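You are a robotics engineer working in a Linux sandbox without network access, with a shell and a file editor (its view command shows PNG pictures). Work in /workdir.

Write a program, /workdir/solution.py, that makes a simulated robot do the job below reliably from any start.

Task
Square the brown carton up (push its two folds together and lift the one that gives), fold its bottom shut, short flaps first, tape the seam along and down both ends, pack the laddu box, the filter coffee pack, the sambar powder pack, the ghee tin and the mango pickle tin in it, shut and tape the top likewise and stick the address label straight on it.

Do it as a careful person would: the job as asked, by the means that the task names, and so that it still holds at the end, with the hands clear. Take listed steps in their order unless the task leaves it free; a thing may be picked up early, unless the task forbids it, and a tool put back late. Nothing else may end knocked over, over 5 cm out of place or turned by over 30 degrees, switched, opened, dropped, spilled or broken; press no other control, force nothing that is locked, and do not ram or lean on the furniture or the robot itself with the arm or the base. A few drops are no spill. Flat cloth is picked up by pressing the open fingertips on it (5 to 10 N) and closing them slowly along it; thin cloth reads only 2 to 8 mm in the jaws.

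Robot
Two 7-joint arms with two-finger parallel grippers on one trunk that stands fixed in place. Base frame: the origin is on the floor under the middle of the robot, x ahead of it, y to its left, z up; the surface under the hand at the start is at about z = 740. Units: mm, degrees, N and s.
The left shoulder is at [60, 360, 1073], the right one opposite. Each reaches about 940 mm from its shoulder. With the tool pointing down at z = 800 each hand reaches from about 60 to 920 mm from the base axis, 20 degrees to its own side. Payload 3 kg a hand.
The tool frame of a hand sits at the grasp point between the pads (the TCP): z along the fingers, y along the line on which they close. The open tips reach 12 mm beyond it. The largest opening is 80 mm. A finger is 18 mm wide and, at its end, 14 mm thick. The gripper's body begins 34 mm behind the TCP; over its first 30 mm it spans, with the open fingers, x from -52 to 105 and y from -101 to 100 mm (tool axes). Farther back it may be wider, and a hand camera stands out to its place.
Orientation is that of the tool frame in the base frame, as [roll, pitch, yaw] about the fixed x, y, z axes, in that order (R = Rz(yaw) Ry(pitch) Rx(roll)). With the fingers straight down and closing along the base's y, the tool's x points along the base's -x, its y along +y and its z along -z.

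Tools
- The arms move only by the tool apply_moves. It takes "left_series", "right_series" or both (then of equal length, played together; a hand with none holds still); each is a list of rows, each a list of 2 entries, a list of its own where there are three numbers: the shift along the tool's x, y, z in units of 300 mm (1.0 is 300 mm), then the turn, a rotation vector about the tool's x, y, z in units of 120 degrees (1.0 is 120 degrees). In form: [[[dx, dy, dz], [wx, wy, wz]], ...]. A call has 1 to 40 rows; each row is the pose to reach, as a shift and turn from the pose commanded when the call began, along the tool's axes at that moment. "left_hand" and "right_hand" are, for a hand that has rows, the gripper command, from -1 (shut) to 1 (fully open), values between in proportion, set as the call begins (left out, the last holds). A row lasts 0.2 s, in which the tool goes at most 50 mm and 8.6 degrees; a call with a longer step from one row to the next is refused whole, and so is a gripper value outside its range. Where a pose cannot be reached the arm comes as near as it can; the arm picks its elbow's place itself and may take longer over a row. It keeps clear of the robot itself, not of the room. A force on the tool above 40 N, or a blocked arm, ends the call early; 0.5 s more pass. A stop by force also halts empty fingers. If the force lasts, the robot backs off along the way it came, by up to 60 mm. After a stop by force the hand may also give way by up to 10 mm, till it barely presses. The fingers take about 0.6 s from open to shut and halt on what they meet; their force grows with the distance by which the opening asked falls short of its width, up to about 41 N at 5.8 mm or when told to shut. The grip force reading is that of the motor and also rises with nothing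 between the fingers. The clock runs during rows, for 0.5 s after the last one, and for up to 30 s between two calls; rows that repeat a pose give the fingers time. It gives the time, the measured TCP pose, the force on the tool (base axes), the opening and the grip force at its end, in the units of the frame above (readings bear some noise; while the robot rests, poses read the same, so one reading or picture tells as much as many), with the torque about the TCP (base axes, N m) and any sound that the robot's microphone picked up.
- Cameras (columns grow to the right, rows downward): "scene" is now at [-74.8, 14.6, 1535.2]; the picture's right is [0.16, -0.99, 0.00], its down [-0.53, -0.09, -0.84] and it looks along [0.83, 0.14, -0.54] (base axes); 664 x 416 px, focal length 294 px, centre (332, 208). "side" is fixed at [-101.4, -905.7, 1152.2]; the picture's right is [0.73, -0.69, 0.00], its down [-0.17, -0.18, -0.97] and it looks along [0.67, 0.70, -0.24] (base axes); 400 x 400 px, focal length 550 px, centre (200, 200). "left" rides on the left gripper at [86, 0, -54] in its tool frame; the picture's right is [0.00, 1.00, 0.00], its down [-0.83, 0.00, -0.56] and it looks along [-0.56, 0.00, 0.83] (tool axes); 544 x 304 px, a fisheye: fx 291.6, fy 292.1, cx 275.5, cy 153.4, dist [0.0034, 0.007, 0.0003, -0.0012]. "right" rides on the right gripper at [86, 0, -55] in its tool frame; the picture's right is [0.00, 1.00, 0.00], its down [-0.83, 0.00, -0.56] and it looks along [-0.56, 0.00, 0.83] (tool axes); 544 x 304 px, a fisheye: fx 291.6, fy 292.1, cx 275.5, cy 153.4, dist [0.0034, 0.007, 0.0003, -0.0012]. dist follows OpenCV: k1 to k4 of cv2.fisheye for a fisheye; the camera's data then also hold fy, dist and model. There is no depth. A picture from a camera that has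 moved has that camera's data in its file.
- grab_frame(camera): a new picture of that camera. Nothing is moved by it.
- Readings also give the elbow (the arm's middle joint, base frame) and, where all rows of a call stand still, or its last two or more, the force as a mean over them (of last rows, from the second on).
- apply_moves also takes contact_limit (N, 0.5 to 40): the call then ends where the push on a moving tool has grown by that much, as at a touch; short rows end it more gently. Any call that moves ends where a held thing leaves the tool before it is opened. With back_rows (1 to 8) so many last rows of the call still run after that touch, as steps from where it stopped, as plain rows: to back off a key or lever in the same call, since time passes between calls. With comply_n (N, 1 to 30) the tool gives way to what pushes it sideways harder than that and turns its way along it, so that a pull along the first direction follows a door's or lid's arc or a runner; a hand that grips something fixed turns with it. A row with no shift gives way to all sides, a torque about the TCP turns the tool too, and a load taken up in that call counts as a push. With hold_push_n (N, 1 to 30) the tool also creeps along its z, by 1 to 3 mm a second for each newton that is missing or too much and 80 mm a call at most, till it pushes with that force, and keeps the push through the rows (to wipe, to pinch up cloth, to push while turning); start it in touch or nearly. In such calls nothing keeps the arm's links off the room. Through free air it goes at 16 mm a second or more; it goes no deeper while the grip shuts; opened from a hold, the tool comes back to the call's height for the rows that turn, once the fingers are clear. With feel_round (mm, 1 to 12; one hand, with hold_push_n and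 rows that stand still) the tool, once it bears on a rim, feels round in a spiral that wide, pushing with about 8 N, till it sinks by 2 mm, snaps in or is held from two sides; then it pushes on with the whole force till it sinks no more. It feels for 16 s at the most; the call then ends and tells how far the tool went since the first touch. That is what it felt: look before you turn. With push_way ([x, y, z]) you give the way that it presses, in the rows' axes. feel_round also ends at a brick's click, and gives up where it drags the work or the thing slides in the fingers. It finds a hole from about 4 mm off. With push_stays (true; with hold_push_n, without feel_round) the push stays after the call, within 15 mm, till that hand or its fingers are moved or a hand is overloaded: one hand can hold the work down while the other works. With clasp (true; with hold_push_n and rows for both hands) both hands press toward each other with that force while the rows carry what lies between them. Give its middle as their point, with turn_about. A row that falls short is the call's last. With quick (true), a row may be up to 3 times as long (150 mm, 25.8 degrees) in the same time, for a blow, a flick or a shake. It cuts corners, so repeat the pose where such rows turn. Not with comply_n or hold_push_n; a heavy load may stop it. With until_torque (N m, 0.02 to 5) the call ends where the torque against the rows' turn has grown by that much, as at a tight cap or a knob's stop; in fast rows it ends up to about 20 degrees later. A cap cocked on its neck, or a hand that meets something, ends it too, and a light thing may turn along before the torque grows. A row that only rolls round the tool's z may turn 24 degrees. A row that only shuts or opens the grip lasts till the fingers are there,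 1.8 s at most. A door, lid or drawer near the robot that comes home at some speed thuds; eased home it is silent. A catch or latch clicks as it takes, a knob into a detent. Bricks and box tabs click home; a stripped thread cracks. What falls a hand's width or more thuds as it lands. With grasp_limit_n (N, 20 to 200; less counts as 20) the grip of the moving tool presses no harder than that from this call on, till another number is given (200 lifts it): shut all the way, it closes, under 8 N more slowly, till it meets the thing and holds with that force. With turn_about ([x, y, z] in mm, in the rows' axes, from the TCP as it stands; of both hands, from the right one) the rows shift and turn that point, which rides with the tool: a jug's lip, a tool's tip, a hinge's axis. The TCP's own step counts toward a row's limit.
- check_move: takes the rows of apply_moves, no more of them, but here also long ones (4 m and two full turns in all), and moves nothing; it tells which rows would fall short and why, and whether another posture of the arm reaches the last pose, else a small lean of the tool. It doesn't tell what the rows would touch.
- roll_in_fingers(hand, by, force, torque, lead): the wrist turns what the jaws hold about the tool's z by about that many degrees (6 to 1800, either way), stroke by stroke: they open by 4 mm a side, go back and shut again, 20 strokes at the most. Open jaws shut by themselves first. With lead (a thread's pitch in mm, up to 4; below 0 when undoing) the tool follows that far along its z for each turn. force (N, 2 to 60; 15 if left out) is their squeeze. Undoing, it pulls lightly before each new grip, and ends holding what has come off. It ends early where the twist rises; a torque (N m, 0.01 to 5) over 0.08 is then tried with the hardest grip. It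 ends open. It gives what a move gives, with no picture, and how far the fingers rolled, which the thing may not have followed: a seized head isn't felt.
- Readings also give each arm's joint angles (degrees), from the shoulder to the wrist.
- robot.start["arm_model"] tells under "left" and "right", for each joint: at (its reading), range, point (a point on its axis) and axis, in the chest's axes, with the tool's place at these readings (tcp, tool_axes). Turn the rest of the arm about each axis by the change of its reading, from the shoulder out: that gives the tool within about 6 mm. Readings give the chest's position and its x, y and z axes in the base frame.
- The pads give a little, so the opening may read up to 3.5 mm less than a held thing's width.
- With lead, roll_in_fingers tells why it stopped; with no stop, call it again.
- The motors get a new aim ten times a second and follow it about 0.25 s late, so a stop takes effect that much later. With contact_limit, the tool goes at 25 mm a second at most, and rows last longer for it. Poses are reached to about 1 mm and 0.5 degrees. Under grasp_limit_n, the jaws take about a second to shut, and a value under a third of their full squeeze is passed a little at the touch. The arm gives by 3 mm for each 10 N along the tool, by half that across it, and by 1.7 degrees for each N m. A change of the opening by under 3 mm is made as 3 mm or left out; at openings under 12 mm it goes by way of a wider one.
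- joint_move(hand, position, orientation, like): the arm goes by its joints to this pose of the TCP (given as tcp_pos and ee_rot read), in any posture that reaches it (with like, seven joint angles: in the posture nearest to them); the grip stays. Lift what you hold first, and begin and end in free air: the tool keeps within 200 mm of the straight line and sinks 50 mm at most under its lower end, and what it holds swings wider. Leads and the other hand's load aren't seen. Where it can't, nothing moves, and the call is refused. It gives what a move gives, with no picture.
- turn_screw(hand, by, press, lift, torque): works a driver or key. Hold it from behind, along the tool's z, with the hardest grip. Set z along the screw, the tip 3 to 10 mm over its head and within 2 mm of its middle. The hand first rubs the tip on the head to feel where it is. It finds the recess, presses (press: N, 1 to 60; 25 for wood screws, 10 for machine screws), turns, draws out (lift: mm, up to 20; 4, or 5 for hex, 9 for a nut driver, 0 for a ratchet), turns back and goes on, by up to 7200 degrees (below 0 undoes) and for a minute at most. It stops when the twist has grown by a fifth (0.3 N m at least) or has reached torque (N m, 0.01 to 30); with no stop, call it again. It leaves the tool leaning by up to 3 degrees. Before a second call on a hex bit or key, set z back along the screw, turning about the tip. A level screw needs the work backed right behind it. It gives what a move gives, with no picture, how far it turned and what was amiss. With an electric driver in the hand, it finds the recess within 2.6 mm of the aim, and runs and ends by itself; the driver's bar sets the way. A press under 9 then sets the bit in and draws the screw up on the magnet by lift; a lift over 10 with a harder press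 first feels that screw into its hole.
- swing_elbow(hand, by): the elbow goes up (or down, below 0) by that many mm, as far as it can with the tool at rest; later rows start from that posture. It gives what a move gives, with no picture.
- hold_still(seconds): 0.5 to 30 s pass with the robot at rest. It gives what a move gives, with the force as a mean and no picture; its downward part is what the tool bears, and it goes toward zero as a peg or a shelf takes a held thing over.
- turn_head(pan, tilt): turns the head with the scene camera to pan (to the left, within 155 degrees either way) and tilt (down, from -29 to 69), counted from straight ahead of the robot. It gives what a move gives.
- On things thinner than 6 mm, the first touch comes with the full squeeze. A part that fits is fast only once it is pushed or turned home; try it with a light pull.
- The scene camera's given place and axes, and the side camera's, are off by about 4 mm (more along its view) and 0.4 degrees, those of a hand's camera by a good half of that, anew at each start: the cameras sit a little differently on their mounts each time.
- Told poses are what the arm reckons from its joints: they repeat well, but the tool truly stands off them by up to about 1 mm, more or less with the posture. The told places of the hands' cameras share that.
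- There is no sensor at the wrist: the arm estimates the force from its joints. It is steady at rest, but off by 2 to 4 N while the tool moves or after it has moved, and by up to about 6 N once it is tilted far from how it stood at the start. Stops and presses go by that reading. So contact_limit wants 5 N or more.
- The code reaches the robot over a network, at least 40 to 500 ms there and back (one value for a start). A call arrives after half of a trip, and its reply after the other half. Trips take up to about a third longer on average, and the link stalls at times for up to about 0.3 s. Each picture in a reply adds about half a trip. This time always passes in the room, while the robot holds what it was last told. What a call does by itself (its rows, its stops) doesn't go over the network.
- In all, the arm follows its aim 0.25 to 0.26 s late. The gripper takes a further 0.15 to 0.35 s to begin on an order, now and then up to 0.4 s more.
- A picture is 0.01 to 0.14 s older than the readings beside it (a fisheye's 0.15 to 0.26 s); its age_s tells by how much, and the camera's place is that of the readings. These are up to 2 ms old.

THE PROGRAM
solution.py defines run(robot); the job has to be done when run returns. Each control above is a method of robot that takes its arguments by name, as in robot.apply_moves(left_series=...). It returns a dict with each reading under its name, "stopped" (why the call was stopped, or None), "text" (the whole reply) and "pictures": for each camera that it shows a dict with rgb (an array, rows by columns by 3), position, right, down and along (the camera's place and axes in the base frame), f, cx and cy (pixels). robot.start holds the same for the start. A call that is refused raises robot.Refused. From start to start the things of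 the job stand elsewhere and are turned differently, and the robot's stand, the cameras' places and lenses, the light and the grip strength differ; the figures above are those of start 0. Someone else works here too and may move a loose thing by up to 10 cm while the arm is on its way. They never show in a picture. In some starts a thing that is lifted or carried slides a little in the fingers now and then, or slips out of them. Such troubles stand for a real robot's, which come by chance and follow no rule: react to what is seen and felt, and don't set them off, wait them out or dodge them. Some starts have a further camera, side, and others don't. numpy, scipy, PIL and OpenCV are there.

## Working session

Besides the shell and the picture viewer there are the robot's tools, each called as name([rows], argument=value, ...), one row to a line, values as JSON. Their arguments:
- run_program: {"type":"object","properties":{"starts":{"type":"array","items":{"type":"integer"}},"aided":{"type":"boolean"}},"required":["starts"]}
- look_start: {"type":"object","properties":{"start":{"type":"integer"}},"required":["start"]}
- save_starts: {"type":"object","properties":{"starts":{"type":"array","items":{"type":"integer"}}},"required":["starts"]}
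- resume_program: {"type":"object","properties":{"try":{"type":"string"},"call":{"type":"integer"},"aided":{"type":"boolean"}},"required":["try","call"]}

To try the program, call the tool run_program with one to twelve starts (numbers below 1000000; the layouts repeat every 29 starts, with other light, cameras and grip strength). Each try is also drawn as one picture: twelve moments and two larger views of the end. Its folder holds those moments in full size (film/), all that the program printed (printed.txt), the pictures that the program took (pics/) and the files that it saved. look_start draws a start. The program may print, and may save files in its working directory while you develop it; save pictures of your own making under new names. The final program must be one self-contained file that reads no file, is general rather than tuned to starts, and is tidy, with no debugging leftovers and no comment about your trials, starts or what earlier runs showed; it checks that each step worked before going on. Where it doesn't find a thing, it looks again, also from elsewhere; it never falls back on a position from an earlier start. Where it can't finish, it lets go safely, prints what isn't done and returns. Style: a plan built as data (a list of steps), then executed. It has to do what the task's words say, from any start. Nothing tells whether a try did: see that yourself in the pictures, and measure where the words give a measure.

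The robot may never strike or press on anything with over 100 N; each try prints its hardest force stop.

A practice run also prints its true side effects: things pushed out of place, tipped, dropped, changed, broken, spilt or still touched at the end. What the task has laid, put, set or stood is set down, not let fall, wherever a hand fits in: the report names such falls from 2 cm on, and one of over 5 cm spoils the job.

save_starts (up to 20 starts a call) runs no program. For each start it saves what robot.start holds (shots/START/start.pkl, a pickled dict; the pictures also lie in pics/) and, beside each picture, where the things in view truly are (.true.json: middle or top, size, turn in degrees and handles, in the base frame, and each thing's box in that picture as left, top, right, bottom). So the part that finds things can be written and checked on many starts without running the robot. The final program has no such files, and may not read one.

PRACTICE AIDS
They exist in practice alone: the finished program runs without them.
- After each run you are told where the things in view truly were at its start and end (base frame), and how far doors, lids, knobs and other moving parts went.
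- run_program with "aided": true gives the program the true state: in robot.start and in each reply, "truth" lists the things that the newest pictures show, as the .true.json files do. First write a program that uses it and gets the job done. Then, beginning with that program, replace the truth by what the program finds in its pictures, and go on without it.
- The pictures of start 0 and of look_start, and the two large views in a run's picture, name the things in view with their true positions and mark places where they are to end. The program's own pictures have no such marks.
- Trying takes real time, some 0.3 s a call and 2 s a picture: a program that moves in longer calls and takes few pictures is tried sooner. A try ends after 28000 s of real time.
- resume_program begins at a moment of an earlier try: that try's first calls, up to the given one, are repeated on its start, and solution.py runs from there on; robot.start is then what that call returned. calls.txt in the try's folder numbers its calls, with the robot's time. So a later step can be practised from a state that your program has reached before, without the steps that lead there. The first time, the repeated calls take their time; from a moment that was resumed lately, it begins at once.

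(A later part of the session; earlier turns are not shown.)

```bash
cd /workdir; cat src/h_tape.py; cat src/z_plan.py
```

```text
# ---------------------------------------------------------------------- tape

GUN_LEAN = rot(Y, -18.5)  # the handle then rests against the hand, so that the gun cannot sag
GUN_GRIP = Pose(vec(0, 0, 29), DOWN @ GUN_LEAN)
OFF_THE_ROLL = GUN_GRIP.inverse() @ GUN_GRIP.moved(-12, 0, 5)
AGAINST_THE_ROLL = GUN_GRIP.inverse() @ GUN_GRIP.moved(x=9)
ROLLER = vec(-173, -33, 0)
TAIL = 45
BRACING = rot(Y, 3) @ rot(X, -7) @ rot(Z, -55) @ DOWN
ROLL_TOPS = {TAPE_GUN: (71, 26, 52), FLIPPED_GUN: (69, -26, 56)}
BUTT, HANGING = -97, 282  # where the gun's butt is gripped, and how far its nose then hangs down


def rolling(y, height, pitch):
    """The right hand's pose for the gun's roller at y along the seam, the gun pitch degrees below level."""
    turn = axes(X, vec(0, cos(pitch), sin(pitch)))
    return Pose(vec(0, y, height) - turn @ ROLLER, turn @ GUN_LEAN)


def roll(body, rim, *steps, **options):
    body.move(right=[rim @ rolling(*step) for step in steps], **options)


def upending(job):
    """Poses that stand the gun on its nose, low over the bare table to the right of the label's feeder."""
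    place = spot(720, min(-470, job.places["address label"].p[1] - 220))
    heading = reach_of("right", place)[1]
    return [Pose(place.p + Z * (20 + 29 * cos(pitch) + 185 * sin(pitch)),
                 rot(Z, heading + 2 * pitch) @ rot(Y, pitch) @ GUN_GRIP.R) for pitch in range(0, 76, 15)]


def sight_gun(job, shape):
    def views(gun):
        return {"right": viewing(gun.at(vec(10, 10, 30)), 380 if shape is GUN_ON_EDGE else 290, wrap(gun.yaw, 180))}

    return sight(job, "tape gun", shape, views).frame


def grips_gun_at_roll(body):
    """Whether the handle reaches back under the hand's camera, as it does when gripped next to the roll."""
    return RED.share(cv2.cvtColor(body.picture("right").rgb[:20], cv2.COLOR_RGB2HSV)).mean() > 0.2


def take_gun(job):
    """Slide the open jaws along the handle until they push the roll, so that the grip is always the same."""
    body = job.body
    grip = sight_gun(job, TAPE_GUN) @ GUN_GRIP
    behind = grip @ OFF_THE_ROLL
    body.move(right=[behind.moved(z=115), behind.moved(z=30)], jaws=50)
    if body.move(right=behind, mm=10, contact_limit=10):
        raise Trouble("the hand has landed on the tape gun")
    snug = grip @ AGAINST_THE_ROLL
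    body.move(right=[grip.moved(z=5), grip, snug], mm=3)
    body.grip("right", 0, hold=5, grasp_limit_n=200)
    if not 18 < body.width("right") < 26 or not grips_gun_at_roll(body):
        raise Trouble("the tape gun is not gripped next to its roll")
    job.holding["right"] = Held("tape gun", body.width("right"), job.dropped.pop("tape gun", grip))
    body.move(right=snug.moved(z=25), mm=20)


def lay_gun_down(job, place, turn):
    """The gun hangs by its butt: stand its nose on the table, tip it back hub up and slide it to its place."""
    body = job.body
    arc = [place @ Pose(rot(Y, pitch) @ vec(-HANGING, 0, 29), rot(Y, -20 - pitch / 5) @ turn)
           for pitch in range(90, 29, -10)]
    end = place @ Pose(vec(BUTT, 0, 33), rot(Y, -10) @ turn)
    body.move(right=[arc[0].level(body.aim["right"].p[2]), arc[0].moved(z=20)], mm=20, deg=6)
    body.move(right=arc + [end.moved(z=20)], mm=10)
    body.move(right=end, mm=5, contact_limit=8)
    body.grip("right", 62)
    body.move(right=[end.moved(*-60 * end.R[:, 2]), place @ Pose(vec(BUTT, 0, 280), turn)])
    job.places["tape gun"] = place


def hang_gun_back(job, place, hub_behind=False):
    """Lift the gun by its butt, carry it round the carton's front, turn it as it hangs and lay it in its place."""
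    body, start = job.body, job.body.aim["right"]
    height = TABLE + HANGING + 50

    def within(reach, frame):
        distance, bearing = reach_of("right", frame)
        return frame.level(height).p - max(0, distance - reach) * rot(Z, bearing) @ X

    heading = min(150, wrap((start @ spot(0, 0, 90, 0)).yaw - 170) + 80)
    upright = rot(Z, heading) @ DOWN
    way = [Pose(within(720, start), start.R).level(max(height, start.p[2]))]
    if job.places["carton"].local(start.p)[1] > -150:
        way += [Pose(vec(490, *way[0].p[1:]), upright), Pose(vec(490, -430, height), upright)]
    roomy = within(660, spot(place.p[0], min(place.p[1], job.places["carton"].p[1] - 370)))
    body.move(right=way + [Pose(roomy, upright)], mm=15, deg=6)
    if hub_behind:  # the wrist does not quite make the half turn
        place = spot(*place.p[:2], min(place.yaw, -15))
    turn = rot(Z, 180 * hub_behind) @ DOWN
    yaws = np.linspace(heading - 180 * hub_behind, place.yaw, 4)
    body.move(right=[Pose(roomy, rot(Z, yaw) @ rot(Y, 20) @ turn) for yaw in yaws])
    lay_gun_down(job, place, turn)


def return_gun(job, clearance=UPTURNED_RIM + FLAP + 30):
    """Carry the gun back over the carton and lay it in its place."""
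    body, grip = job.body, job.holding["right"].origin

    def crossing(y):
        pose = job.places["carton"] @ rolling(y, clearance, 85)
        return Pose(pose.p, rot(Z, np.interp(y, (-200, 100), (-35, 0))) @ pose.R)

    way = [pose for pose in upending(job)[::-1] if pose.R[2, 0] < body.aim["right"].R[2, 0] - 0.1]
    if body.aim["right"].R[0, 2] > 0.9:
        body.move(right=crossing(min(230, job.places["carton"].local(body.aim["right"].p)[1])))
        way = [crossing(-200)] + upending(job)[::-1]
    if not grips_gun_at_roll(body):
        job.dropped["tape gun"] = job.holding.pop("right").origin
        hang_gun_back(job, grip @ GUN_GRIP.inverse())
        return
    body.move(right=way + [grip.moved(z=20)])
    body.move(right=grip.moved(z=-3), mm=4, contact_limit=8)
    body.grip("right", 50)
    del job.holding["right"]
    job.places["tape gun"] = grip @ GUN_GRIP.inverse()
    body.move(right=[grip.moved(z=5), grip @ OFF_THE_ROLL, (grip @ OFF_THE_ROLL).moved(z=250)])


def swing_handle_out(job, gun):
    """Hook the gun's handle with shut fingers and swing it away from the carton."""
    body, floor = job.body, job.places["carton"]
    side = int(np.sign(floor.local(gun.p)[1]))
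    inward = -side * np.sign((gun.R[:, 1] @ floor.R[:, 1]))
    start, end = (floor.local(gun.at(vec(x, y * inward, 33))) for x, y in ((-75, 33), (-55, -60)))
    start[1] = side * max(side * start[1], HALF_LENGTH + 35)
    turn = rot(X, -side * 10) @ rot(Z, -side * 90) @ DOWN
    hand, other = HANDS[::side]
    hooked, drawn = floor @ Pose(start, turn), floor @ Pose(end, turn)
    body.move(**{other: HOME[other].moved(y=-200 * side)})
    body.move(**{hand: [hooked.level(1020), hooked.moved(z=40)]}, jaws=0)
    body.move(**{hand: hooked}, mm=10, contact_limit=8)
    body.move(**{hand: drawn.level(body.aim[hand].p[2])}, mm=10)
    body.move(**{hand: drawn.level(1020)})
    body.move(**{hand: HOME[hand]}, jaws=80)


def topple_gun(body, gun):
    """Push the gun over from its edge, away from the robot; the fingers rise, so that it tips rather than slides."""
    push = spot(*gun.at(71 * X)[:2], wrap(gun.yaw - 115, 180) + 25)
    start, end = (push @ Pose(vec(x, 0, z), rot(Y, -30) @ DOWN) for x, z in ((-62, 80), (25, 132)))
    body.move(right=[drawn_in("right", start.level(1040)), start.moved(z=70)], jaws=0)
    if body.move(right=start, mm=10, contact_limit=10):
        raise Trouble("the hand does not get beside the tape gun")
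    body.move(right=end, mm=6)
    body.move(right=[end.moved(z=50), aloft("right", end)])


def grip_butt(job, place):
    """Grip the gun's butt lightly, so that the gun can swing in the fingers, or else make it easier to get at."""
    body, shape = job.body, job.shapes["tape gun"]
    body.move(left=ASIDE)
    gun = sight_gun(job, shape)
    if shape is GUN_ON_EDGE:
        topple_gun(body, gun)
        return False
    upright = Pose(gun.at(vec(BUTT, 0, 29)), rot(Z, wrap(gun.yaw, 180)) @ DOWN)
    butt = min((Pose(upright.p, rot(gun.R[:, 1], -lean) @ upright.R) for lean in (0, 10, 20)),
               key=lambda pose: overreach("right", pose))
    excess = max(overreach("right", butt) and overreach("right", upright), place.p[1] - 250 - butt.p[1])
    if excess > 0:
        inward = vec(620, min(place.p[1] + 60, -420), 0) - butt.p
        drag_by_top(body, "right", gun.at(ROLL_TOPS[shape]), inward, min(130, excess + 40))
        return False
    if (np.abs(job.places["carton"].local(butt.at(HAND_OUTLINE))) < (85, 120, 220)).all(1).any():
        swing_handle_out(job, gun)
        return False
    body.move(right=[drawn_in("right", butt.level(1040)), butt.moved(z=45)], jaws=62)
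    if body.move(right=butt, mm=10, contact_limit=10):
        raise Trouble("the hand does not get to the tape gun's butt")
    body.grip("right", 0, hold=6, grasp_limit_n=20)
    if not 18 < body.width("right") < 28:
        raise Trouble("the tape gun's butt is not in the jaws")
    return True


def fetch_gun(job, carton):
    """Get the gun that has slipped to lie hub up near its place."""
    place = job.dropped["tape gun"] @ GUN_GRIP.inverse()
    for _ in range(7):
        search_table(job, {"tape gun": [TAPE_GUN, FLIPPED_GUN, GUN_ON_EDGE]})
        gun, shape = job.places["tape gun"], job.shapes["tape gun"]
        x, y, _ = place.local(gun.p)
        if (shape is TAPE_GUN and abs(x) < 90 and -130 < y < 30 and place.gap(gun)[1] < 45
                and not overreach("right", gun @ GUN_GRIP @ AGAINST_THE_ROLL)):
            return
        sight_carton(job, carton)
        if grip_butt(job, place):
            nose_to_robot = abs(wrap(job.places["tape gun"].yaw)) > 90
            hang_gun_back(job, place, hub_behind=nose_to_robot != (shape is FLIPPED_GUN))
    raise Trouble("the tape gun does not come to lie at its place")


def roll_on_wall(body, rim, side, start, pitch):
    """Set the roller on an end wall and roll a first stretch, pressing harder until tape is heard to run."""
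    end = start + 20 * np.sign(-25 - start)
    for depth in range(116, 103, -4):
        roll(body, rim, (side * depth, start, pitch), mm=3)
        roll(body, rim, (side * depth, end, pitch), mm=3)
        if body.heard("rip"):
            return side * depth
        roll(body, rim, (side * 135, end, pitch), (side * 135, start, pitch), mm=10)
    raise Trouble("the tape does not take on the end wall")


def shows_tape(pictures, points):
    """Whether a strip that differs from the card on both its sides covers these points, given as rows across it."""
    contrasts = []
    for picture in pictures:
        colours, seen = picture.sample(points, cv2.blur(picture.rgb, (3, 3)))
        logs = np.log(colours + 0.01)
        card = (logs[:, 0] + logs[:, 3]) / 2
        contrasts.append(np.linalg.norm(logs[:, 1:3] - card[:, None], axis=2).min(1) * seen.all(1))
    note('tape', (np.max(contrasts, 0) * 100).astype(int))
    return np.sum(np.max(contrasts, 0) < 0.07) <= 1


def bare_stretches(job, shape, height):
    """Look at the seam from above and at each end wall from its side."""
    body = job.body
    found = sight_carton(job, shape)
    rim = found.frame.moved(z=height)
    across = vec(-45, -9, 9, 45)[:, None] * X
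    body.move(**{hand: viewing(rim.at(vec(0, 114 * side, -50)), 200, rim.yaw - 90 * side, 56)
                 for hand, side in zip(HANDS, (1, -1))}, jaws=80)
    stretches = {"seam": (found.pictures, block((0,), range(-104, 105, 8), (2,))),
                 **{hand + " end": ([body.picture(hand)], block((0,), (114 * side,), range(-10, -35, -4)))
                    for hand, side in zip(HANDS, (1, -1))}}
    body.move(**HOME)
    return [name for name, (pictures, line) in stretches.items()
            if not shows_tape(pictures, rim.at(line[:, None] + across))]


def lay_tape(job, shape, height):
    """While the left hand holds the carton: roll tape up the right end, along the seam and down the left end."""
    body = job.body
    rim = sight_carton(job, shape, ["right"]).frame.moved(z=height)
    take_gun(job)

    body.move(right=upending(job))
    roll(body, rim, (-165, -TAIL, 85), (-140, -TAIL, 85), mm=15, deg=6)
    if not grips_gun_at_roll(body):
        raise Trouble("the tape gun has slid in the fingers")
    wall = roll_on_wall(body, rim, -1, -TAIL, 85)
    over_the_edge = [(wall + y, z, 85) for y, z in ((0, 2), (-2, 13), (5, 20), (16, 19), (19, 11))]
    roll(body, rim, *over_the_edge, (-60, 9, 85), mm=5)
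    body.move(left=rim @ holding_down(0, 50, 20), mm=5)
    body.move(left=[rim @ holding_down(0, 90, 60), rim @ holding_down(0, 300, 100), ASIDE], mm=25)
    roll(body, rim, (-20, 9, 70), (20, 9, 55), (60, 9, 45), (105, 9, 45), mm=6, deg=3)
    roll(body, rim, (112, 12, 45), (134, 12, 35), (134, -8, 16), mm=5, deg=3)

    brace = Pose(rim.at(vec(0, 64, 6)), BRACING)
    around = [Pose(vec(560, 400, 1230), BRACING), Pose(vec(600, 30, 1200), BRACING), brace.moved(z=90)]
    try:
        body.move(left=around + [brace.moved(z=28)], right=body.aim["right"], jaws=0)
        body.move(left=brace, right=body.aim["right"], mm=4)
        wall = roll_on_wall(body, rim, 1, -8, 16)
        roll(body, rim, (wall, -TAIL, 16), (135, -TAIL, 16), mm=4)
    finally:
        body.move(left=around[::-1])

    roll(body, rim, *[(y, -TAIL, pitch) for y, pitch in ((140, 40), (150, 55), (165, 70), (180, 85), (230, 85))], mm=10)


def tape_seam(job, shape, height, place):
    """Tape the seam unless that is done, see that the gun is back at its place, and check the tape."""
    if "tape gun" in job.dropped:
        fetch_gun(job, shape)
    if height not in job.taped:
        if job.body.aim["left"].p[2] > TABLE + height + 60:
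            hold_flaps_again(job, shape, height, place)
        lay_tape(job, shape, height)
        job.taped.add(height)
        return_gun(job, height + 45)
    if "tape gun" in job.dropped:
        take_gun(job)
        return_gun(job)
    job.body.go_home()
    if bare := bare_stretches(job, shape, height):
        job.taped.remove(height)
        raise Trouble("there is no tape on the " + " or the ".join(bare))

# ---------------------------------------------------------------------- plan


class Step(NamedTuple):
    name: str
    action: object
    arguments: tuple = ()
    tries: int = 2


PLAN = [
    Step("find the things", survey),
    Step("clear the work area", clear_work_area, tries=6),
    Step("square the carton up", square_up, tries=3),
    Step("stand the carton bottom up", stand_bottom_up),
    Step("fold the bottom shut", fold_shut, (UPTURNED_OPEN, UPTURNED_SHUT, fold_upright_short_flaps)),
    Step("tape the bottom", tape_seam, (UPTURNED_SHUT, UPTURNED_RIM, BOTTOM_SPOT), 6),
    Step("turn the carton upright", turn_upright),
    Step("spread the top flaps", spread_flaps),
    *[Step(f"pack the {good.name}", pack, (good,), 6) for good in GOODS],
    Step("draw the carton to the left", ready_top),
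    Step("fold the top shut", fold_shut, (UPRIGHT_SPREAD, UPRIGHT_SHUT, fold_spread_short_flaps)),
    Step("tape the top", tape_seam, (UPRIGHT_SHUT, UPRIGHT_RIM, TOP_SPOT), 6),
    Step("stick the label on", stick_label, tries=3),
    Step("press the label down", press_label),
]


def let_go(job):
    """Back both hands out, put back what they still hold, and bring them to rest."""
    body = job.body
    for hand, held in list(job.holding.items()):
        body.grip(hand, 0, hold=5)
        if abs(body.width(hand) - held.width) > 6:
            job.dropped[held.name] = job.holding.pop(hand).origin
    for hand in HANDS:
        pose = body.pose(hand)
        with suppress(Trouble):
            if hand not in job.holding:
                body.grip(hand, min(80, body.width(hand) + 14))
                if pose.R[2, 2] > -0.7 and pose.p[2] < 1050:
                    body.move(**{hand: pose.moved(*-40 * pose.R[:, 2])}, mm=15)
        with suppress(Trouble):
            rise = 90 if hand in job.holding else max(0, 1050 - body.aim[hand].p[2])
            body.move(**{hand: drawn_in(hand, body.aim[hand].moved(z=rise))}, mm=15)
    if job.holding and "left" not in job.holding:
        body.move(left=Pose(ASIDE.p, body.aim["left"].R))
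    for hand, held in list(job.holding.items()):
        if held.name == "tape gun":
            return_gun(job)
        else:
            set_down(job, hand, held.origin)
    body.go_home()


def carry_out(job, step):
    """Try a step until it works, letting go after each failure and searching for what is lost."""
    troubles = Trouble, job.body.robot.Refused
    sought = {}
    for _ in range(step.tries):
        try:
            if sought:
                search_table(job, sought)
            step.action(job, *step.arguments)
            return True
        except troubles as trouble:
            print(f"Trouble in '{step.name}': {trouble}")
            sought = getattr(trouble, "sought", {})
        for _ in range(3):
            try:
                let_go(job)
                break
            except troubles as trouble:
                print(f"Trouble in letting go: {trouble}")
        else:
            break
    return False


def run(robot):
    job = Job(robot)
    for index, step in enumerate(PLAN):
        if not carry_out(job, step):
            print("Not done: " + "; ".join(left.name for left in PLAN[index:]))
            return
    print("The carton is packed, taped and labelled.")
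```

```bash
cd /workdir; cat runs/132_start1421/printed.txt; ls runs/132_start1421/pics | tr '\n' ' '; ls runs/132_start1421/film; cat src/d_body.py
```

```text
Trouble in 'tape the bottom': the arm stopped: stopped in row 13 (right hand): the held thing left the tool; the commanded pose is now the measured one
Trouble in 'tape the bottom': the arm stopped: stopped in row 13 (right hand): the held thing left the tool; the commanded pose is now the measured one
Trouble in 'tape the bottom': the left hand fell short of its pose
Trouble in letting go: the right hand fell short of its pose
Trouble in letting go: the right hand fell short of its pose
Trouble in letting go: the right hand fell short of its pose
Not done: tape the bottom; turn the carton upright; spread the top flaps; pack the laddu box; pack the filter coffee pack; pack the sambar powder pack; pack the ghee tin; pack the mango pickle tin; draw the carton to the left; fold the top shut; tape the top; stick the label on; press the label down
000_left.json 000_left.png 000_right.json 000_right.png 000_scene.json 000_scene.png 000_side.json 000_side.png 005_left.json 005_left.png 006_right.json 006_right.png 011_left.json 011_left.png 012_right.json 012_right.png 016_left.json 016_left.png 020_left.json 020_left.png 025_left.json 025_left.png 036_left.json 036_left.png 042_left.json 042_left.png 043_right.json 043_right.png 061_left.json 061_left.png 062_right.json 062_right.png 064_left.json 064_left.png 065_right.json 065_right.png 081_left.json 081_left.png 082_right.json 082_right.png 085_left.json 085_left.png 086_right.json 086_right.png 098_right.json 098_right.png 124_right.json 124_right.png 126_right.json 126_right.png 128_right.json 128_right.png 134_right.json 134_right.png 151_left.json 151_left.png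 152_right.json 152_right.png 155_left.json 155_left.png 156_right.json 156_right.png 159_right.json 159_right.png 168_left.json 168_left.png 169_right.json 169_right.png 172_left.json 172_left.png 173_right.json 173_right.png 176_right.json 176_right.png 186_left.json 186_left.png 188_right.json 188_right.png 190_left.json 190_left.png 191_right.json 191_right.png 193_left.json 193_left.png 194_right.json 194_right.png 198_right.json 198_right.png 208_left.json 208_left.png 209_right.json 209_right.png 211_left.json 211_left.png 212_right.json 212_right.png 216_right.json 216_right.png 233_left.json 233_left.png 234_right.json 234_right.png 236_left.json 236_left.png 237_right.json 237_right.png 245_left.json 245_left.png 246_right.json 246_right.png 250_right.json 250_right.png 253_right.json 253_right.png 258_right.json 258_right.png 272_left.json 272_left.png 273_right.json 273_right.png 275_left.json 275_left.png 276_right.json 276_right.png 281_right.json 281_right.png 283_right.json 283_right.png 288_right.json 288_right.png 292_right.json 292_right.png 314_right.json 314_right.png 322_right.json 322_right.png 329_right.json 329_right.png 00_0s.png
01_26s.png
02_68s.png
03_95s.png
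04_125s.png
05_158s.png
06_222s.png
07_282s.png
08_361s.png
09_452s.png
10_625s.png
11_714s.png

# --------------------------------------------------------------------- robot

HOME = {"left": Pose(vec(600, 130, 1150), DOWN), "right": Pose(vec(600, -340, 1150), DOWN)}
ASIDE = Pose(vec(600, 480, 1150), DOWN)
HOME_JOINTS = {"left": [20, 4, 3, 101, 0, 74, 23], "right": [2, -4, 0, 111, 0, 72, 2]}
SHOULDER = {"left": vec(60, 360, 1073), "right": vec(60, -360, 1073)}
CAMERA_PLACE = vec(86, 0, -54.5)
HAND_SOLIDS = [block((-33, 33), (-106, 106), (-30, -110)), block((-56, 104), (-22, 22), (-30, -90)),
               drum(0, 0, 52, (-100, -200))]
HAND_OUTLINE = np.vstack([block((-33, 33), np.linspace(-106, 106, 9), (-34,)),
                          block((-56, 70, 104), (-22, 22), (-34,))])


class Body:
    """The robot, moved along poses that are given in the base frame."""

    def __init__(self, robot):
        self.robot = robot
        self.reply = robot.start
        self.aim = {hand: self.pose(hand) for hand in HANDS}
        self.grey = {}

    def pose(self, hand):
        turn = Rotation.from_euler("xyz", self.reply[hand + "_ee_rot"], degrees=True)
        return Pose(vec(*self.reply[hand + "_tcp_pos"]), turn.as_matrix())

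    def width(self, hand):
        return self.reply[hand + "_grip_width"]

    def heard(self, sound):
        return any(line.startswith("heard") and sound in line for line in self.reply["text"].splitlines())

    def move(self, left=None, right=None, jaws=None, mm=40, deg=8, hold=0, **options):
        """Take each hand through its pose or list of poses, by at most mm and deg a row.

        jaws is the opening of the hands that move, or one for each by name.
        Tells whether a contact_limit was met; any other stop is trouble.
        """
        ways = {hand: [self.aim[hand]] + (way if isinstance(way, list) else [way])
                for hand, way in zip(HANDS, (left, right)) if way is not None}
        legs = max(len(way) for way in ways.values())
        ways = {hand: way + way[-1:] * (legs - len(way)) for hand, way in ways.items()}
        rows = []
        for leg in range(1, legs):
            gaps = np.array([way[leg - 1].gap(way[leg]) for way in ways.values()])
            count = max(1, int(np.ceil((gaps / (mm, deg)).max() - 1e-6)))
            rows += [{hand: way[leg - 1].towards(way[leg], (i + 1) / count) for hand, way in ways.items()}
                     for i in range(count)]
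        rows += rows[-1:] * hold
        if jaws is not None:
            openings = jaws if isinstance(jaws, dict) else dict.fromkeys(ways, jaws)
            options.update({hand + "_hand": float(opening) / 40 - 1 for hand, opening in openings.items()})
        for first in range(0, len(rows), 40):
            if self.play(rows[first:first + 40], options):
                return True
        return False

    def play(self, rows, options):
        series = {}
        for hand in rows[0]:
            origin = self.aim[hand]
            series[hand + "_series"] = [[(origin.local(row[hand].p) / 300).tolist(),
                                         (turn_between(origin.R, row[hand].R) / 120).tolist()] for row in rows]
        self.reply = self.robot.apply_moves(**series, **options)
        self.aim.update(rows[-1])
        stopped = self.reply["stopped"]
        short = [hand for hand in rows[0] if max(np.divide(self.aim[hand].gap(self.pose(hand)), (25, 12))) > 1]
        if stopped or short:
            self.aim = {hand: self.pose(hand) for hand in HANDS}
        if stopped and "contact_limit" not in options:
            raise Trouble(f"the arm stopped: {stopped}")
        if short and not stopped:
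            raise Trouble(f"the {short[0]} hand fell short of its pose")
        return bool(stopped)

    def move_both(self, frame, pairs, **options):
        """Take both hands through pairs of poses that are given in a frame."""
        return self.move(*([frame @ pair[i] for pair in pairs] for i in (0, 1)), **options)

    def grip(self, hand, opening, hold=3, **options):
        self.move(**{hand: self.aim[hand]}, jaws=opening, hold=hold, **options)

    def drag(self, hand, pose, *shifts):
        """Lower the fingertips on a thing at about this pose, press, slide it by level shifts and rise."""
        self.move(**{hand: pose.moved(z=-4)}, mm=5, contact_limit=6)
        pose = self.aim[hand]
        with suppress(Trouble):
            self.move(**{hand: [pose] * 3 + [pose.moved(*shift) for shift in shifts]}, mm=8,
                      hold_push_n=10, push_way=(-pose.R[2]).tolist())
        self.aim[hand] = self.pose(hand)
        self.move(**{hand: [self.aim[hand].moved(z=40), aloft(hand, self.aim[hand])]}, mm=25)
        self.take_stock(hand)

    def take_stock(self, hand):
        """With the hand in free air: a stop or a hard push may have shifted the pose that the robot counts from."""
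        if max(np.divide(self.aim[hand].gap(self.pose(hand)), (3, 1.2))) > 1:
            self.aim[hand] = self.pose(hand)

    def go_home(self, *hands):
        """Bring raised hands to their rest and their usual posture, first the one that reaches farther across."""
        for hand in sorted(hands or HANDS, key=lambda hand: (self.aim[hand].p - HOME[hand].p)[1] / SHOULDER[hand][1]):
            euler = Rotation.from_matrix(HOME[hand].R).as_euler("xyz", degrees=True)
            self.reply = self.robot.joint_move(hand=hand, position=HOME[hand].p.tolist(),
                                               orientation=euler.tolist(), like=HOME_JOINTS[hand])
            self.aim[hand] = HOME[hand]
            if self.reply["stopped"]:
                self.aim[hand] = self.pose(hand)
                raise Trouble(f"the arm stopped: {self.reply['stopped']}")

    def picture(self, camera, hidden=()):
        """A new picture in which both hands and these solids are masked out."""
        data = self.robot.grab_frame(camera=camera)["pictures"][camera]
        hidden = list(hidden)
        for hand in HANDS:
            half = self.width(hand) / 2
            finger = np.vstack([block((-13, 13), (half - 3, half + 18), (-9, 15)),
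                                block((-15, 15), (half + 3, half + 32), (-34,))])
            solids = [finger, finger * (1, -1, 1)] + HAND_SOLIDS * (hand != camera)
            hidden += [self.pose(hand).at(solid) for solid in solids]
        picture = Picture(data, hidden, self.grey.get(camera))
        self.grey[camera] = picture.grey
        return picture


def reach_of(hand, frame):
    """How far a place is from a hand's shoulder, and in which direction."""
    x, y, _ = frame.p - SHOULDER[hand]
    return np.hypot(x, y), np.degrees(np.arctan2(y, x))


def overreach(hand, pose):
    """How far a pose lies beyond the arm's easy reach; the wrist is 207 mm behind the TCP and 88 mm off its axis."""
    x, y, z = pose.local(SHOULDER[hand])
    return max(0, np.hypot(np.hypot(x, y) - 88, z + 207) - 702)


def drawn_in(hand, pose):
    """The pose, moved level toward the shoulder as far as the arm needs."""
    inward = rot(Z, reach_of(hand, pose)[1]) @ -X
    for _ in range(4):
        pose = pose.moved(*overreach(hand, pose) * inward)
    return pose


def leaning_out(hand, pose):
    """The pose with the fingers pointed away from the shoulder as far as the arm needs."""
    hinge = rot(Z, reach_of(hand, pose)[1]) @ -Y
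    leaning = [Pose(pose.p, rot(hinge, lean) @ pose.R) for lean in range(0, 51, 5)]
    return min(leaning, key=lambda pose: overreach(hand, pose))


def aloft(hand, pose):
    return drawn_in(hand, pose.level(970))


def viewing(target, distance, heading=0, slant=24, bank=0):
    """The pose from which a hand's camera sees the target, slant degrees off the vertical."""
    turn = rot(Z, heading) @ rot(X, bank) @ rot(Y, 30 - slant)
    eye = target + turn @ vec(-sin(30), 0, cos(30)) * distance
    return Pose(eye - turn @ DOWN @ CAMERA_PLACE, turn @ DOWN)


def touching(turn, finger, point, normal):
    """The pose in which the fingertip, at finger along the tool's y, touches a plane at a point."""
    depth = np.abs(turn.T @ normal) @ (9, 7, 7)
    return Pose(point + normal * depth - turn @ vec(0, finger, 5), turn)


def turn_camera_far(body, hand):
    """Roll the hand the way that its wrist allows."""
    if body.aim[hand].R[0, 0] < 0:
        side = 1 if hand == "left" else -1
        body.move(**{hand: Pose(HOME[hand].p + vec(30, 40 * side, -100), rot(Z, -90 * side) @ DOWN)})


def drag_by_top(body, hand, top, direction, distance):
    """Slide a thing over the table by a point on its top."""
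    outward = rot(Z, reach_of(hand, Pose(top, DOWN))[1])
    pressing = touching(leaning_out(hand, Pose(top, outward @ CAMERA_FAR)).R, 0, top, Z)
    turn_camera_far(body, hand)
    body.move(**{hand: [aloft(hand, pressing), drawn_in(hand, pressing.moved(z=40))]}, jaws=20)
    body.drag(hand, pressing, distance * unit(direction * (1, 1, 0)))
```

View /workdir/runs/132_start1421/film.png

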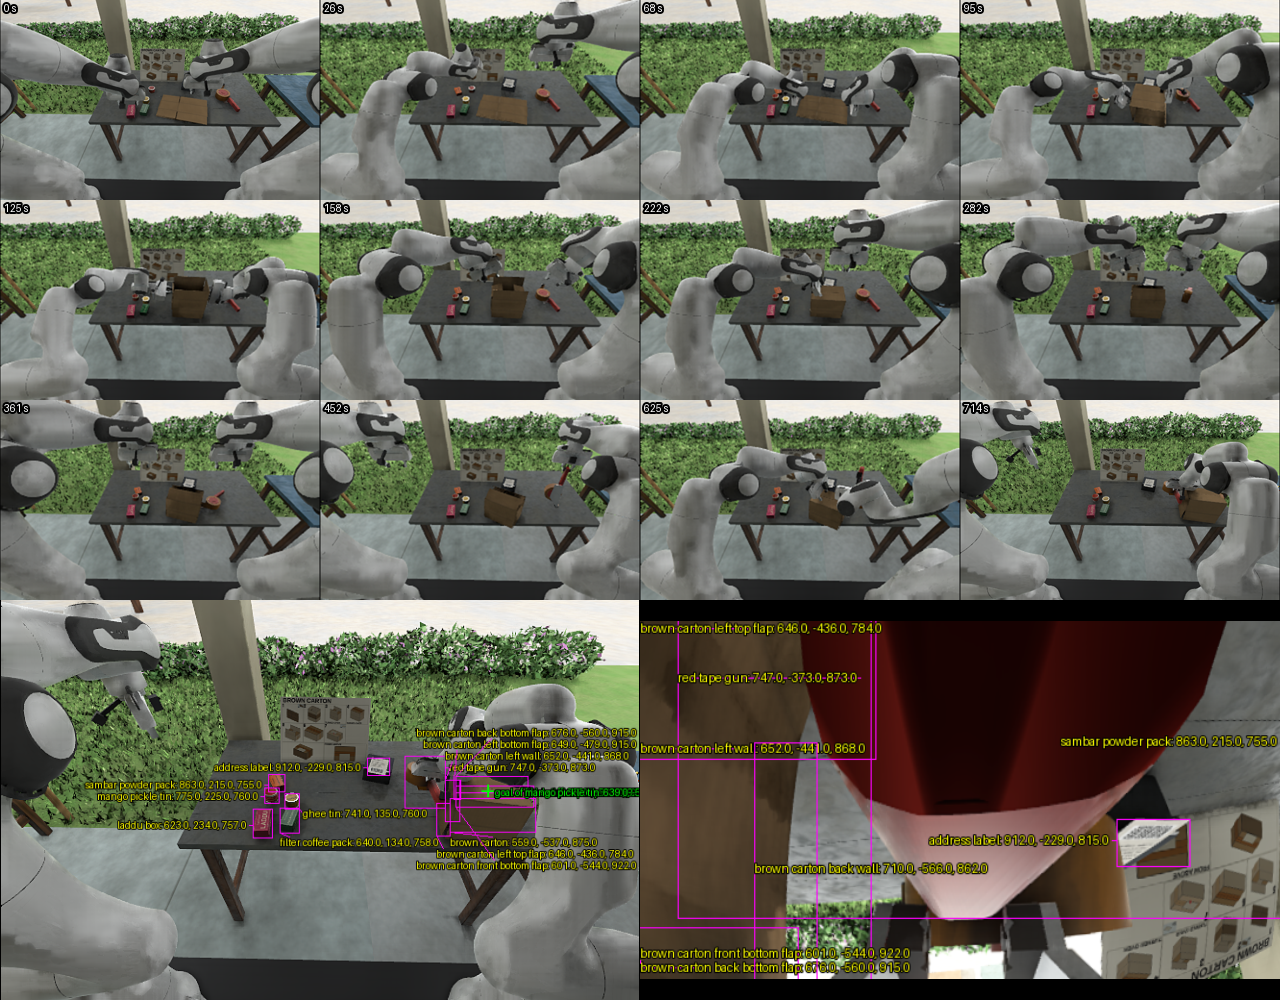

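```bash
cd /workdir; python3 tools/mont.py v/a.png 2 1.0 runs/132_start1421/film/07_282s.png runs/132_start1421/film/08_361s.png runs/132_start1421/film/10_625s.png runs/132_start1421/film/11_714s.png; cat src/g_flaps.py; cat src/f_carton.py
```

```text
# --------------------------------------------------------------------- flaps
# These poses are given in the frame of the carton's rim. Side 1 is left, or far.


def on_short_flap(side, folded, out, turn, finger, gap=0):
    """A fingertip on the outer face of a short flap, out mm from its crease."""
    along, normal = vec(0, -side * sin(folded), cos(folded)), vec(0, side * cos(folded), sin(folded))
    return touching(turn, finger, vec(0, side * 110, -4) + out * along + (4 + gap) * normal, normal)


def folding_short(folded, out, gap=0, beside=0):
    """Both hands on the short flaps, the left one nearer and the right one farther by beside."""
    return [on_short_flap(side, folded, out, rot(X, -side * 30) @ DOWN, -side * 47, gap).moved(x=-side * beside)
            for side in (1, -1)]


def pinching_long(side, folded, back=0):
    """The right hand at the end of a long flap, with the flap between its jaws; it stays level at a spread flap."""
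    out = np.interp(folded, (-55, -10, 20), (40, 58, 64))
    return Pose(vec(side * 75, -104 - back, -1) + rot(Y, -side * folded) @ vec(side * 2, 0, out),
                rot(Y, -side * max(folded, -10)) @ axes(Y, Z))


def holding_down(x, y, height, tilt=60):
    """The left hand's fingertips across the top, height above the shut flaps."""
    return touching(rot(X, tilt) @ axes(-Y, -Z), 0, vec(x, y, 4 + height), Z)


ON_BOTH_SHORT_FLAPS = Pose(vec(-42, 0, 11), DOWN)


def fold_upright_short_flaps(body, rim):
    """Overbend both short flaps, so that the left hand can press both; tells where the light carton has slid to."""
    start = folding_short(0, 44, 15)
    body.move_both(rim, [raised(start, 110), start], jaws=80, mm=25)
    body.move_both(rim, [folding_short(folded, 44 - folded / 15) for folded in range(0, 91, 15)], mm=8)
    body.move_both(rim, [folding_short(folded, 38) for folded in (105, 120, 135, 145)], mm=4)
    body.move_both(rim, [folding_short(folded, 38) for folded in (125, 105, 90, 70, 50)], mm=10)
    left, right = raised(folding_short(40, 45), 70)
    body.move_both(rim, [(left, right), (left.moved(z=20), right.moved(0, -120, 20))])
    body.move(left=[rim @ ON_BOTH_SHORT_FLAPS.moved(z=110), rim @ ON_BOTH_SHORT_FLAPS.moved(z=50)], mm=25)
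    body.move(left=rim @ ON_BOTH_SHORT_FLAPS, mm=5)
    body.move(right=viewing(rim.at(-HALF_LENGTH * Y), 240, rim.yaw - 90, -16))
    found = fit([body.picture("right")], UPTURNED_HALF_SHUT, rim.level(TABLE))
    note('half', rim.local(found.frame.p), found.frame.yaw - rim.yaw, found.match, found.seen)
    if found.match < UPTURNED_HALF_SHUT.least_match:
        raise Trouble("the short flaps are not folded")
    return rim @ spot(0, rim.local(found.frame.p)[1], 0, 0)


def fold_spread_short_flaps(body, rim):
    """Fold both short flaps; the right hand keeps its flap down until the left hand presses both."""
    start = folding_short(-65, 88, 8)
    body.move_both(rim, [raised(start, 110), start], jaws=80, mm=25)
    arc = ((-60, 72, 12), (-45, 62, 8), (-20, 58, 3), (0, 58), (15, 58), (30, 58), (45, 58),
           (60, 56, 0, 14), (75, 54, 0, 28), (90, 52, 0, 42))
    body.move_both(rim, [folding_short(*step) for step in arc], mm=8)
    body.move_both(rim, [folding_short(100, 50, 0, 42), folding_short(108, 48, 0, 42)], mm=4)
    keeping = folding_short(96, 45, 0, 42)[1]
    rising = [folding_short(folded, 52, 0, 42)[0] for folded in (90, 70, 50, 35)]
    rising.append(on_short_flap(1, 30, 60, DOWN, 47, 10).moved(x=-42))
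    body.move(left=[rim @ pose for pose in rising], right=rim @ keeping, mm=10)
    pressing = [on_short_flap(1, folded, 60, DOWN, 47).moved(x=-42) for folded in (35, 50, 65, 80)]
    body.move(left=[rim @ pose for pose in pressing + [ON_BOTH_SHORT_FLAPS]], mm=8)
    body.move(right=[rim @ keeping.moved(0, -20, 25), rim @ keeping.moved(0, -90, 90)])
    return rim


def fold_long_flap(body, rim, side, rest):
    """Pinch a long flap's end, reaching farther if the jaws miss it, and fold it; tells where the rim then is."""
    upright = -min(rest, 10)
    body.move(right=rim @ pinching_long(side, -rest, 50), jaws=70)
    body.move(right=[rim @ pinching_long(side, folded) for folded in np.linspace(-rest, upright, 3)], mm=10)
    for _ in range(3):
        body.grip("right", 0)
        if body.width("right") > 1.5:
            body.move(right=[rim @ pinching_long(side, folded) for folded in np.linspace(upright, 72, 14)], deg=7)
            return rim
        body.grip("right", 70)
        rim = rim @ spot(0, 14, 0, 0)
        body.move(right=rim @ pinching_long(side, upright), mm=10)
    raise Trouble("the flap is not in the jaws")


def release_long_flap(body, rim, side):
    body.grip("right", 10)
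    body.move(right=rim @ pinching_long(side, 71, 30), mm=10)


def fold_shut(job, shape, shut, fold_short_flaps):
    """Fold the short flaps, then the long ones; the left hand stays on them."""
    body = job.body
    found = sight_carton(job, shape)
    near, far = found.joints[:2] or (0, 0)
    rim = fold_short_flaps(body, found.frame.moved(z=shut.height))
    rim = fold_long_flap(body, rim, 1, far)
    body.move(left=[rim @ ON_BOTH_SHORT_FLAPS.moved(z=70), rim @ holding_down(40, 130, 80),
                    rim @ holding_down(77, 92, 50, 30)], mm=20)
    body.move(left=rim @ holding_down(77, 92, 10, 30), mm=6)
    release_long_flap(body, rim, 1)
    body.move(left=rim @ holding_down(77, 92, -3, 30), right=rim @ pinching_long(1, 20, 35))
    rim = fold_long_flap(body, rim, -1, near)
    body.move(left=[rim @ holding_down(77, 92, 60, 30), rim @ holding_down(10, 50, 65)], mm=15)
    body.move(left=rim @ holding_down(10, 50, 13), mm=4)
    release_long_flap(body, rim, -1)
    body.move(left=[rim @ holding_down(5, 50, 0), rim @ holding_down(0, 48, -13)], mm=3)
    body.move(right=[rim @ Pose(vec(0, -170, 100), rot(X, -10) @ axes(Y, Z)),
                     rim @ Pose(vec(0, -270, 150), rot(X, -50) @ rot(Y, 120) @ axes(Y, -Z)), HOME["right"]])
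    if sight_carton(job, shut, ["right"]).match < 0.85:
        raise Trouble("the flaps do not lie flat")


def hold_flaps_again(job, shape, height, place):
    """Push the carton back if it has been knocked from its place, and press its long flaps down once more."""
    body = job.body
    knocked = sight_carton(job, shape).frame.p[1] - place.p[1]
    if abs(knocked) > 30:
        shove(job, -knocked, 0.65 * height)
        body.go_home()
        sight_carton(job, shape)
    rim = job.places["carton"].moved(z=height)
    body.move(left=[rim @ holding_down(0, 90, 170), rim @ holding_down(0, 50, 75)], right=HOME["right"], jaws=80)
    body.move(left=[rim @ holding_down(0, 50, 5), rim @ holding_down(0, 48, -13)], mm=4)


def spreading_short(spread, out, gap=0):
    pair = []
    for side in (1, -1):
        along, normal = vec(0, side * sin(spread), cos(spread)), vec(0, -side * cos(spread), sin(spread))
        point = vec(0, side * HALF_LENGTH, -4) + out * along + (2 + gap) * normal
        pair.append(touching(rot(X, -side * 15) @ DOWN, -side * 47, point, normal))
    return pair


def spreading_long(spread, out, gap=0):
    pair = []
    for side in (-1, 1):
        along, normal = vec(side * sin(spread), 0, cos(spread)), vec(-side * cos(spread), 0, sin(spread))
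        turn = rot(X, side * 20) @ rot(Y, side * 10) @ axes(-Z, side * X)
        point = vec(side * HALF_WIDTH, 0, 0) + out * along + (2 + gap + 7 * abs(turn[:, 1] @ normal)) * normal
        pair.append(touching(turn, 0, point, normal))
    return pair


def spread_flaps(job):
    """Bend the four top flaps outward, two opposite ones at a time, so that a hand fits in."""
    body = job.body
    rim = sight_carton(job, UPRIGHT_OPEN).frame.moved(z=UPRIGHT_RIM)

    def bend(pushing, start, opening):
        body.move_both(rim, [raised(start, 80)], jaws=opening, hold=2)
        body.move_both(rim, [start], mm=10)
        body.move_both(rim, [pushing(0, 66)] + [pushing(spread, 58) for spread in range(15, 106, 15)], mm=10)
        body.move_both(rim, [pushing(spread, 58) for spread in (80, 55, 40)] + [raised(pushing(40, 58), 130)], mm=15)

    bend(spreading_short, spreading_short(0, 60, 15), 80)
    start = spreading_long(0, 68, 10)
    body.move(left=rim @ Pose(vec(-60, 150, 170), start[0].R), jaws=0,
              right=[rim @ Pose(vec(60, -200, 170), rot(Z, 90) @ DOWN), rim @ Pose(vec(70, -120, 170), start[1].R)])
    bend(spreading_long, start, 0)
    body.move(left=HOME["left"], right=Pose(vec(720, -330, 1080), rot(Z, 90) @ DOWN), jaws=80)
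    body.go_home()
    if min(sight_carton(job, UPRIGHT_SPREAD).joints) < 25:
        raise Trouble("the flaps have sprung back")


def lift_short_flap(body, rim, side, spread):
    """Bend up a short flap that has been pushed so low that only shut fingers fit under it."""
    def under(folded, out, gap=0):
        return rim @ on_short_flap(side, folded, out, rot(X, -side * 52) @ DOWN, 0, gap)

    hand, start = HANDS[side < 0], under(-spread, 100, 8)
    body.move(**{hand: [start.moved(z=190), start.moved(z=40)]}, jaws=0)
    arc = [under(folded, 62) for folded in np.linspace(-spread, -5, 8)]
    body.move(**{hand: [start, under(-spread, 66, 8)] + arc + [under(-30, 62), under(-60, 100)]}, mm=8)
    body.move(**{hand: [under(-60, 100).moved(z=130), HOME[hand]]})


def draw_carton(job, place):
    """Hook two fingertips behind the left wall and draw the open carton to a place on its left."""
    body = job.body
    body.go_home()
    found = sight_carton(job, UPRIGHT_SPREAD)
    rim, goal = found.frame.moved(z=UPRIGHT_RIM), place.moved(z=UPRIGHT_RIM)
    turn = rot(X, 10) @ rot(Z, 90) @ DOWN
    hooked = touching(turn, 0, vec(0, 110, -12), -Y)
    free = hooked.moved(y=-14)
    body.move(left=HOME["left"].moved(y=120), right=(rim @ free).level(1050), jaws={"right": 70})
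    body.move(right=rim @ free.moved(z=40))
    body.move(right=[rim @ free, rim @ hooked, goal @ hooked], mm=8, deg=2)
    body.move(right=[goal @ free, goal @ free.moved(z=130)], mm=20)
    job.places["carton"] = place
    body.move(right=HOME["right"], jaws=80)
    return found.joints


def ready_top(job):
    """Bring the packed carton to where the arms cross freely over it, with no short flap hanging low."""
    for side, spread in zip((-1, 1), draw_carton(job, TOP_SPOT)[2:]):
        if spread > 66:
            lift_short_flap(job.body, TOP_SPOT.moved(z=UPRIGHT_RIM), side, min(spread, 100))
    if sight_carton(job, UPRIGHT_SPREAD).frame.gap(TOP_SPOT)[0] > 60:
        raise Trouble("the carton has not come along")

# ------------------------------------------------ squaring and turning over


def slide_flat_carton(job):
    """Press on the flat carton and slide it to where both hands reach its folds well."""
    body = job.body

    def press(frame, *heights, **options):
        body.move(**{hand: [frame @ pose.moved(z=z) for z in heights] for hand, pose in pressing.items()}, **options)

    for _ in range(4):
        frame = sight_carton(job, FLAT).frame
        distance, angle = frame.gap(FLAT_SPOT)
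        if distance < 10 and angle < 3:
            return
        pressing = {"left": Pose(vec(-35, 155, 19), axes(-Z, Y)), "right": Pose(vec(-35, -120, 19), axes(-Z, -Y))}
        if reach_of("left", frame @ pressing["left"])[0] > 785:
            pressing = {"right": pressing["right"].moved(y=120)}
            body.move(left=ASIDE)
        press(frame, 130, 14, jaws=50)
        press(frame, 0, mm=2.5)
        press(FLAT_SPOT, 0, mm=8, deg=2)
        press(FLAT_SPOT, 150)
        job.places["carton"] = FLAT_SPOT
    raise Trouble("the flat carton does not slide into place")


def at_folds(opening, squeeze, swing=None):
    """Fingertips at the flat carton's two folds as its lower crease opens and its long wall swings up."""
    diagonal = np.hypot(220 + 150 * cos(opening), 150 * sin(opening))
    if swing is None:
        level = np.degrees(np.arcsin(150 * sin(opening) / diagonal))
        swing = level + (opening - level) * max(0, 1 - opening / 40)
    other = opening - swing
    drift = np.clip((opening - 20) / 70, 0, 1)
    crease = vec(-21 * drift, -35 - 110 * drift, 14)
    tips = (crease + vec(0, 220 * cos(swing) - squeeze, 220 * sin(swing)),
            crease + vec(0, squeeze - 150 * cos(other), 150 * sin(other)))
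    tilts = np.clip(other - 36, 0, 50), np.clip(swing - 30, 0, 50) * (opening > 50)
    turns = [rot(X, -side * tilt) @ axes(-Z, side * Y) for side, tilt in zip((1, -1), tilts)]
    return [Pose(tip + 9 * turn[:, 0], turn) for tip, turn in zip(tips, turns)]


def raised(pair, height):
    return [pose.moved(z=height) for pose in pair]


def square_up(job):
    """Push the folds together, lift the left one, and bend the creases past square so that they stay."""
    body = job.body
    slide_flat_carton(job)
    frame = job.places["carton"]
    apart = at_folds(0, -12)
    body.move_both(frame, [raised(apart, 130), raised(apart, 25)], jaws=50)
    body.move_both(frame, [apart, at_folds(0, 14)], mm=5)
    body.move_both(frame, [at_folds(*step) for step in ((4, 14), (8, 12), (12, 9), (16, 6), (22, 3))], mm=4)
    body.move_both(frame, [at_folds(opening, -1) for opening in range(30, 91, 10)], mm=10)

    def bend(*steps, **options):
        body.move_both(frame, [at_folds(opening, -2, swing) for opening, swing in steps], deg=4, **options)

    bend((100, 39), (110, 43), (120, 45), mm=8)
    bend((128, 46), (136, 47), (136, 46), mm=2, contact_limit=15)
    bend((133, 40), (127, 30), (118, 22), (112, 17), mm=8)
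    left, right = at_folds(112, -2, 17)
    body.move(left=frame @ left.moved(y=30), mm=3)
    body.move_both(frame, [(left.moved(0, 60, 30), right.moved(0, -40, 20))], mm=10)
    body.move_both(frame, [(left.moved(0, 60, 130), right.moved(0, -40, 160))])
    job.places["carton"] = frame @ spot(-21, -35, 0, 0)
    skew, = sight_carton(job, TUBE).joints
    if abs(skew) > 65:
        raise Trouble("the carton has not stayed square")


def at_end_wall(side, tilt, roll, squeeze):
    """Fingertips at an end wall, the hand tilt degrees below level and rolled about its own axis."""
    reach = HALF_LENGTH + 2 + 12 * cos(tilt) + 9 * sin(tilt) - squeeze
    return Pose(side * reach * Y, rot(X, side * tilt) @ rot(Y, roll) @ axes(-side * Y, -Z))


def shove(job, distance, height=65):
    """Push the carton along its seam, to the left or, below 0, to the right."""
    body, frame, side = job.body, job.places["carton"], -1 if distance > 0 else 1
    pushing = at_end_wall(side, 45, 0, 0).moved(z=height)
    hand, other = HANDS[::side]
    body.move(**{hand: [frame @ pushing.moved(0, 45 * side, 150), frame @ pushing.moved(y=25 * side)],
                 other: HOME[other].moved(y=-120 * side)}, jaws=60)
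    body.move(**{hand: frame @ pushing.moved(y=distance)}, mm=8)
    body.move(**{hand: [frame @ pushing.moved(y=distance + 25 * side),
                        frame @ pushing.moved(0, distance + 45 * side, 200)]})
    job.places["carton"] = frame @ spot(0, distance, 0, 0)


def turn_over(job, hold, landing, angle, tilt, opening, left_ahead=0):
    """Clasp the carton at the frame hold, roll it by the angle, and set it down with that frame at landing.

    With the left hand rolled 90 degrees ahead, its fingers lie one above the other and keep a tube square.
    """
    body, squeeze = job.body, 10

    def carry(*steps, **options):
        body.move(*[[frame @ at_end_wall(side, slope, roll + left_ahead * (side > 0), push)
                     for frame, slope, roll, push in steps] for side in (1, -1)], **options)

    carry((hold.moved(z=190), 50, 0, -50), (hold.moved(z=70), tilt, 0, -25), (hold, tilt, 0, -14), jaws=opening, mm=25)
    carry((hold, tilt, 0, squeeze), mm=4)
    aloft = landing.level(TABLE + 208)
    carry((hold.moved(z=25), tilt, 0, squeeze), (aloft, tilt, 0, squeeze), mm=10, deg=3)
    carry(*[(aloft, tilt, roll, squeeze) for roll in range(45, angle + 1, 45)], mm=15)
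    carry((landing.moved(z=10), tilt, angle, squeeze), mm=12)
    carry((landing.moved(z=-1), tilt, angle, squeeze), mm=2)
    carry((landing, tilt, angle, -15), mm=5)
    carry((landing.moved(z=50), 15, angle, -45), (landing.level(1100), 50, angle - 90, -90))
    body.go_home()


def stand_bottom_up(job):
    found = sight_carton(job, TUBE)
    aside = WORK_SPOT.p[1] - 22 - found.frame.p[1] - found.joints[0] / 2
    if abs(aside) > 22:
        shove(job, aside)
        found = sight_carton(job, TUBE)
    skew, = found.joints
    height = np.sqrt(150 ** 2 - skew ** 2) - 23
    hold = found.frame @ spot(-21, 0.8 * skew, 0, height)
    landing = BOTTOM_SPOT @ spot(height - 79, 0, 0, 125.5 + 21)
    turn_over(job, hold, landing, 90, 2, {"left": 26, "right": 42}, left_ahead=90)
    expect_carton(job, BOTTOM_SPOT, UPTURNED_OPEN, "the carton does not stand bottom up")


def turn_upright(job):
    hold = sight_carton(job, UPTURNED_SHUT).frame @ spot(0, 0, 0, UPTURNED_RIM + 2 - 75)
    turn_over(job, hold, WORK_SPOT @ spot(0, 0, 0, 75), 180, 7, 40)
    expect_carton(job, WORK_SPOT, UPRIGHT_OPEN, "the carton does not stand upright")
```

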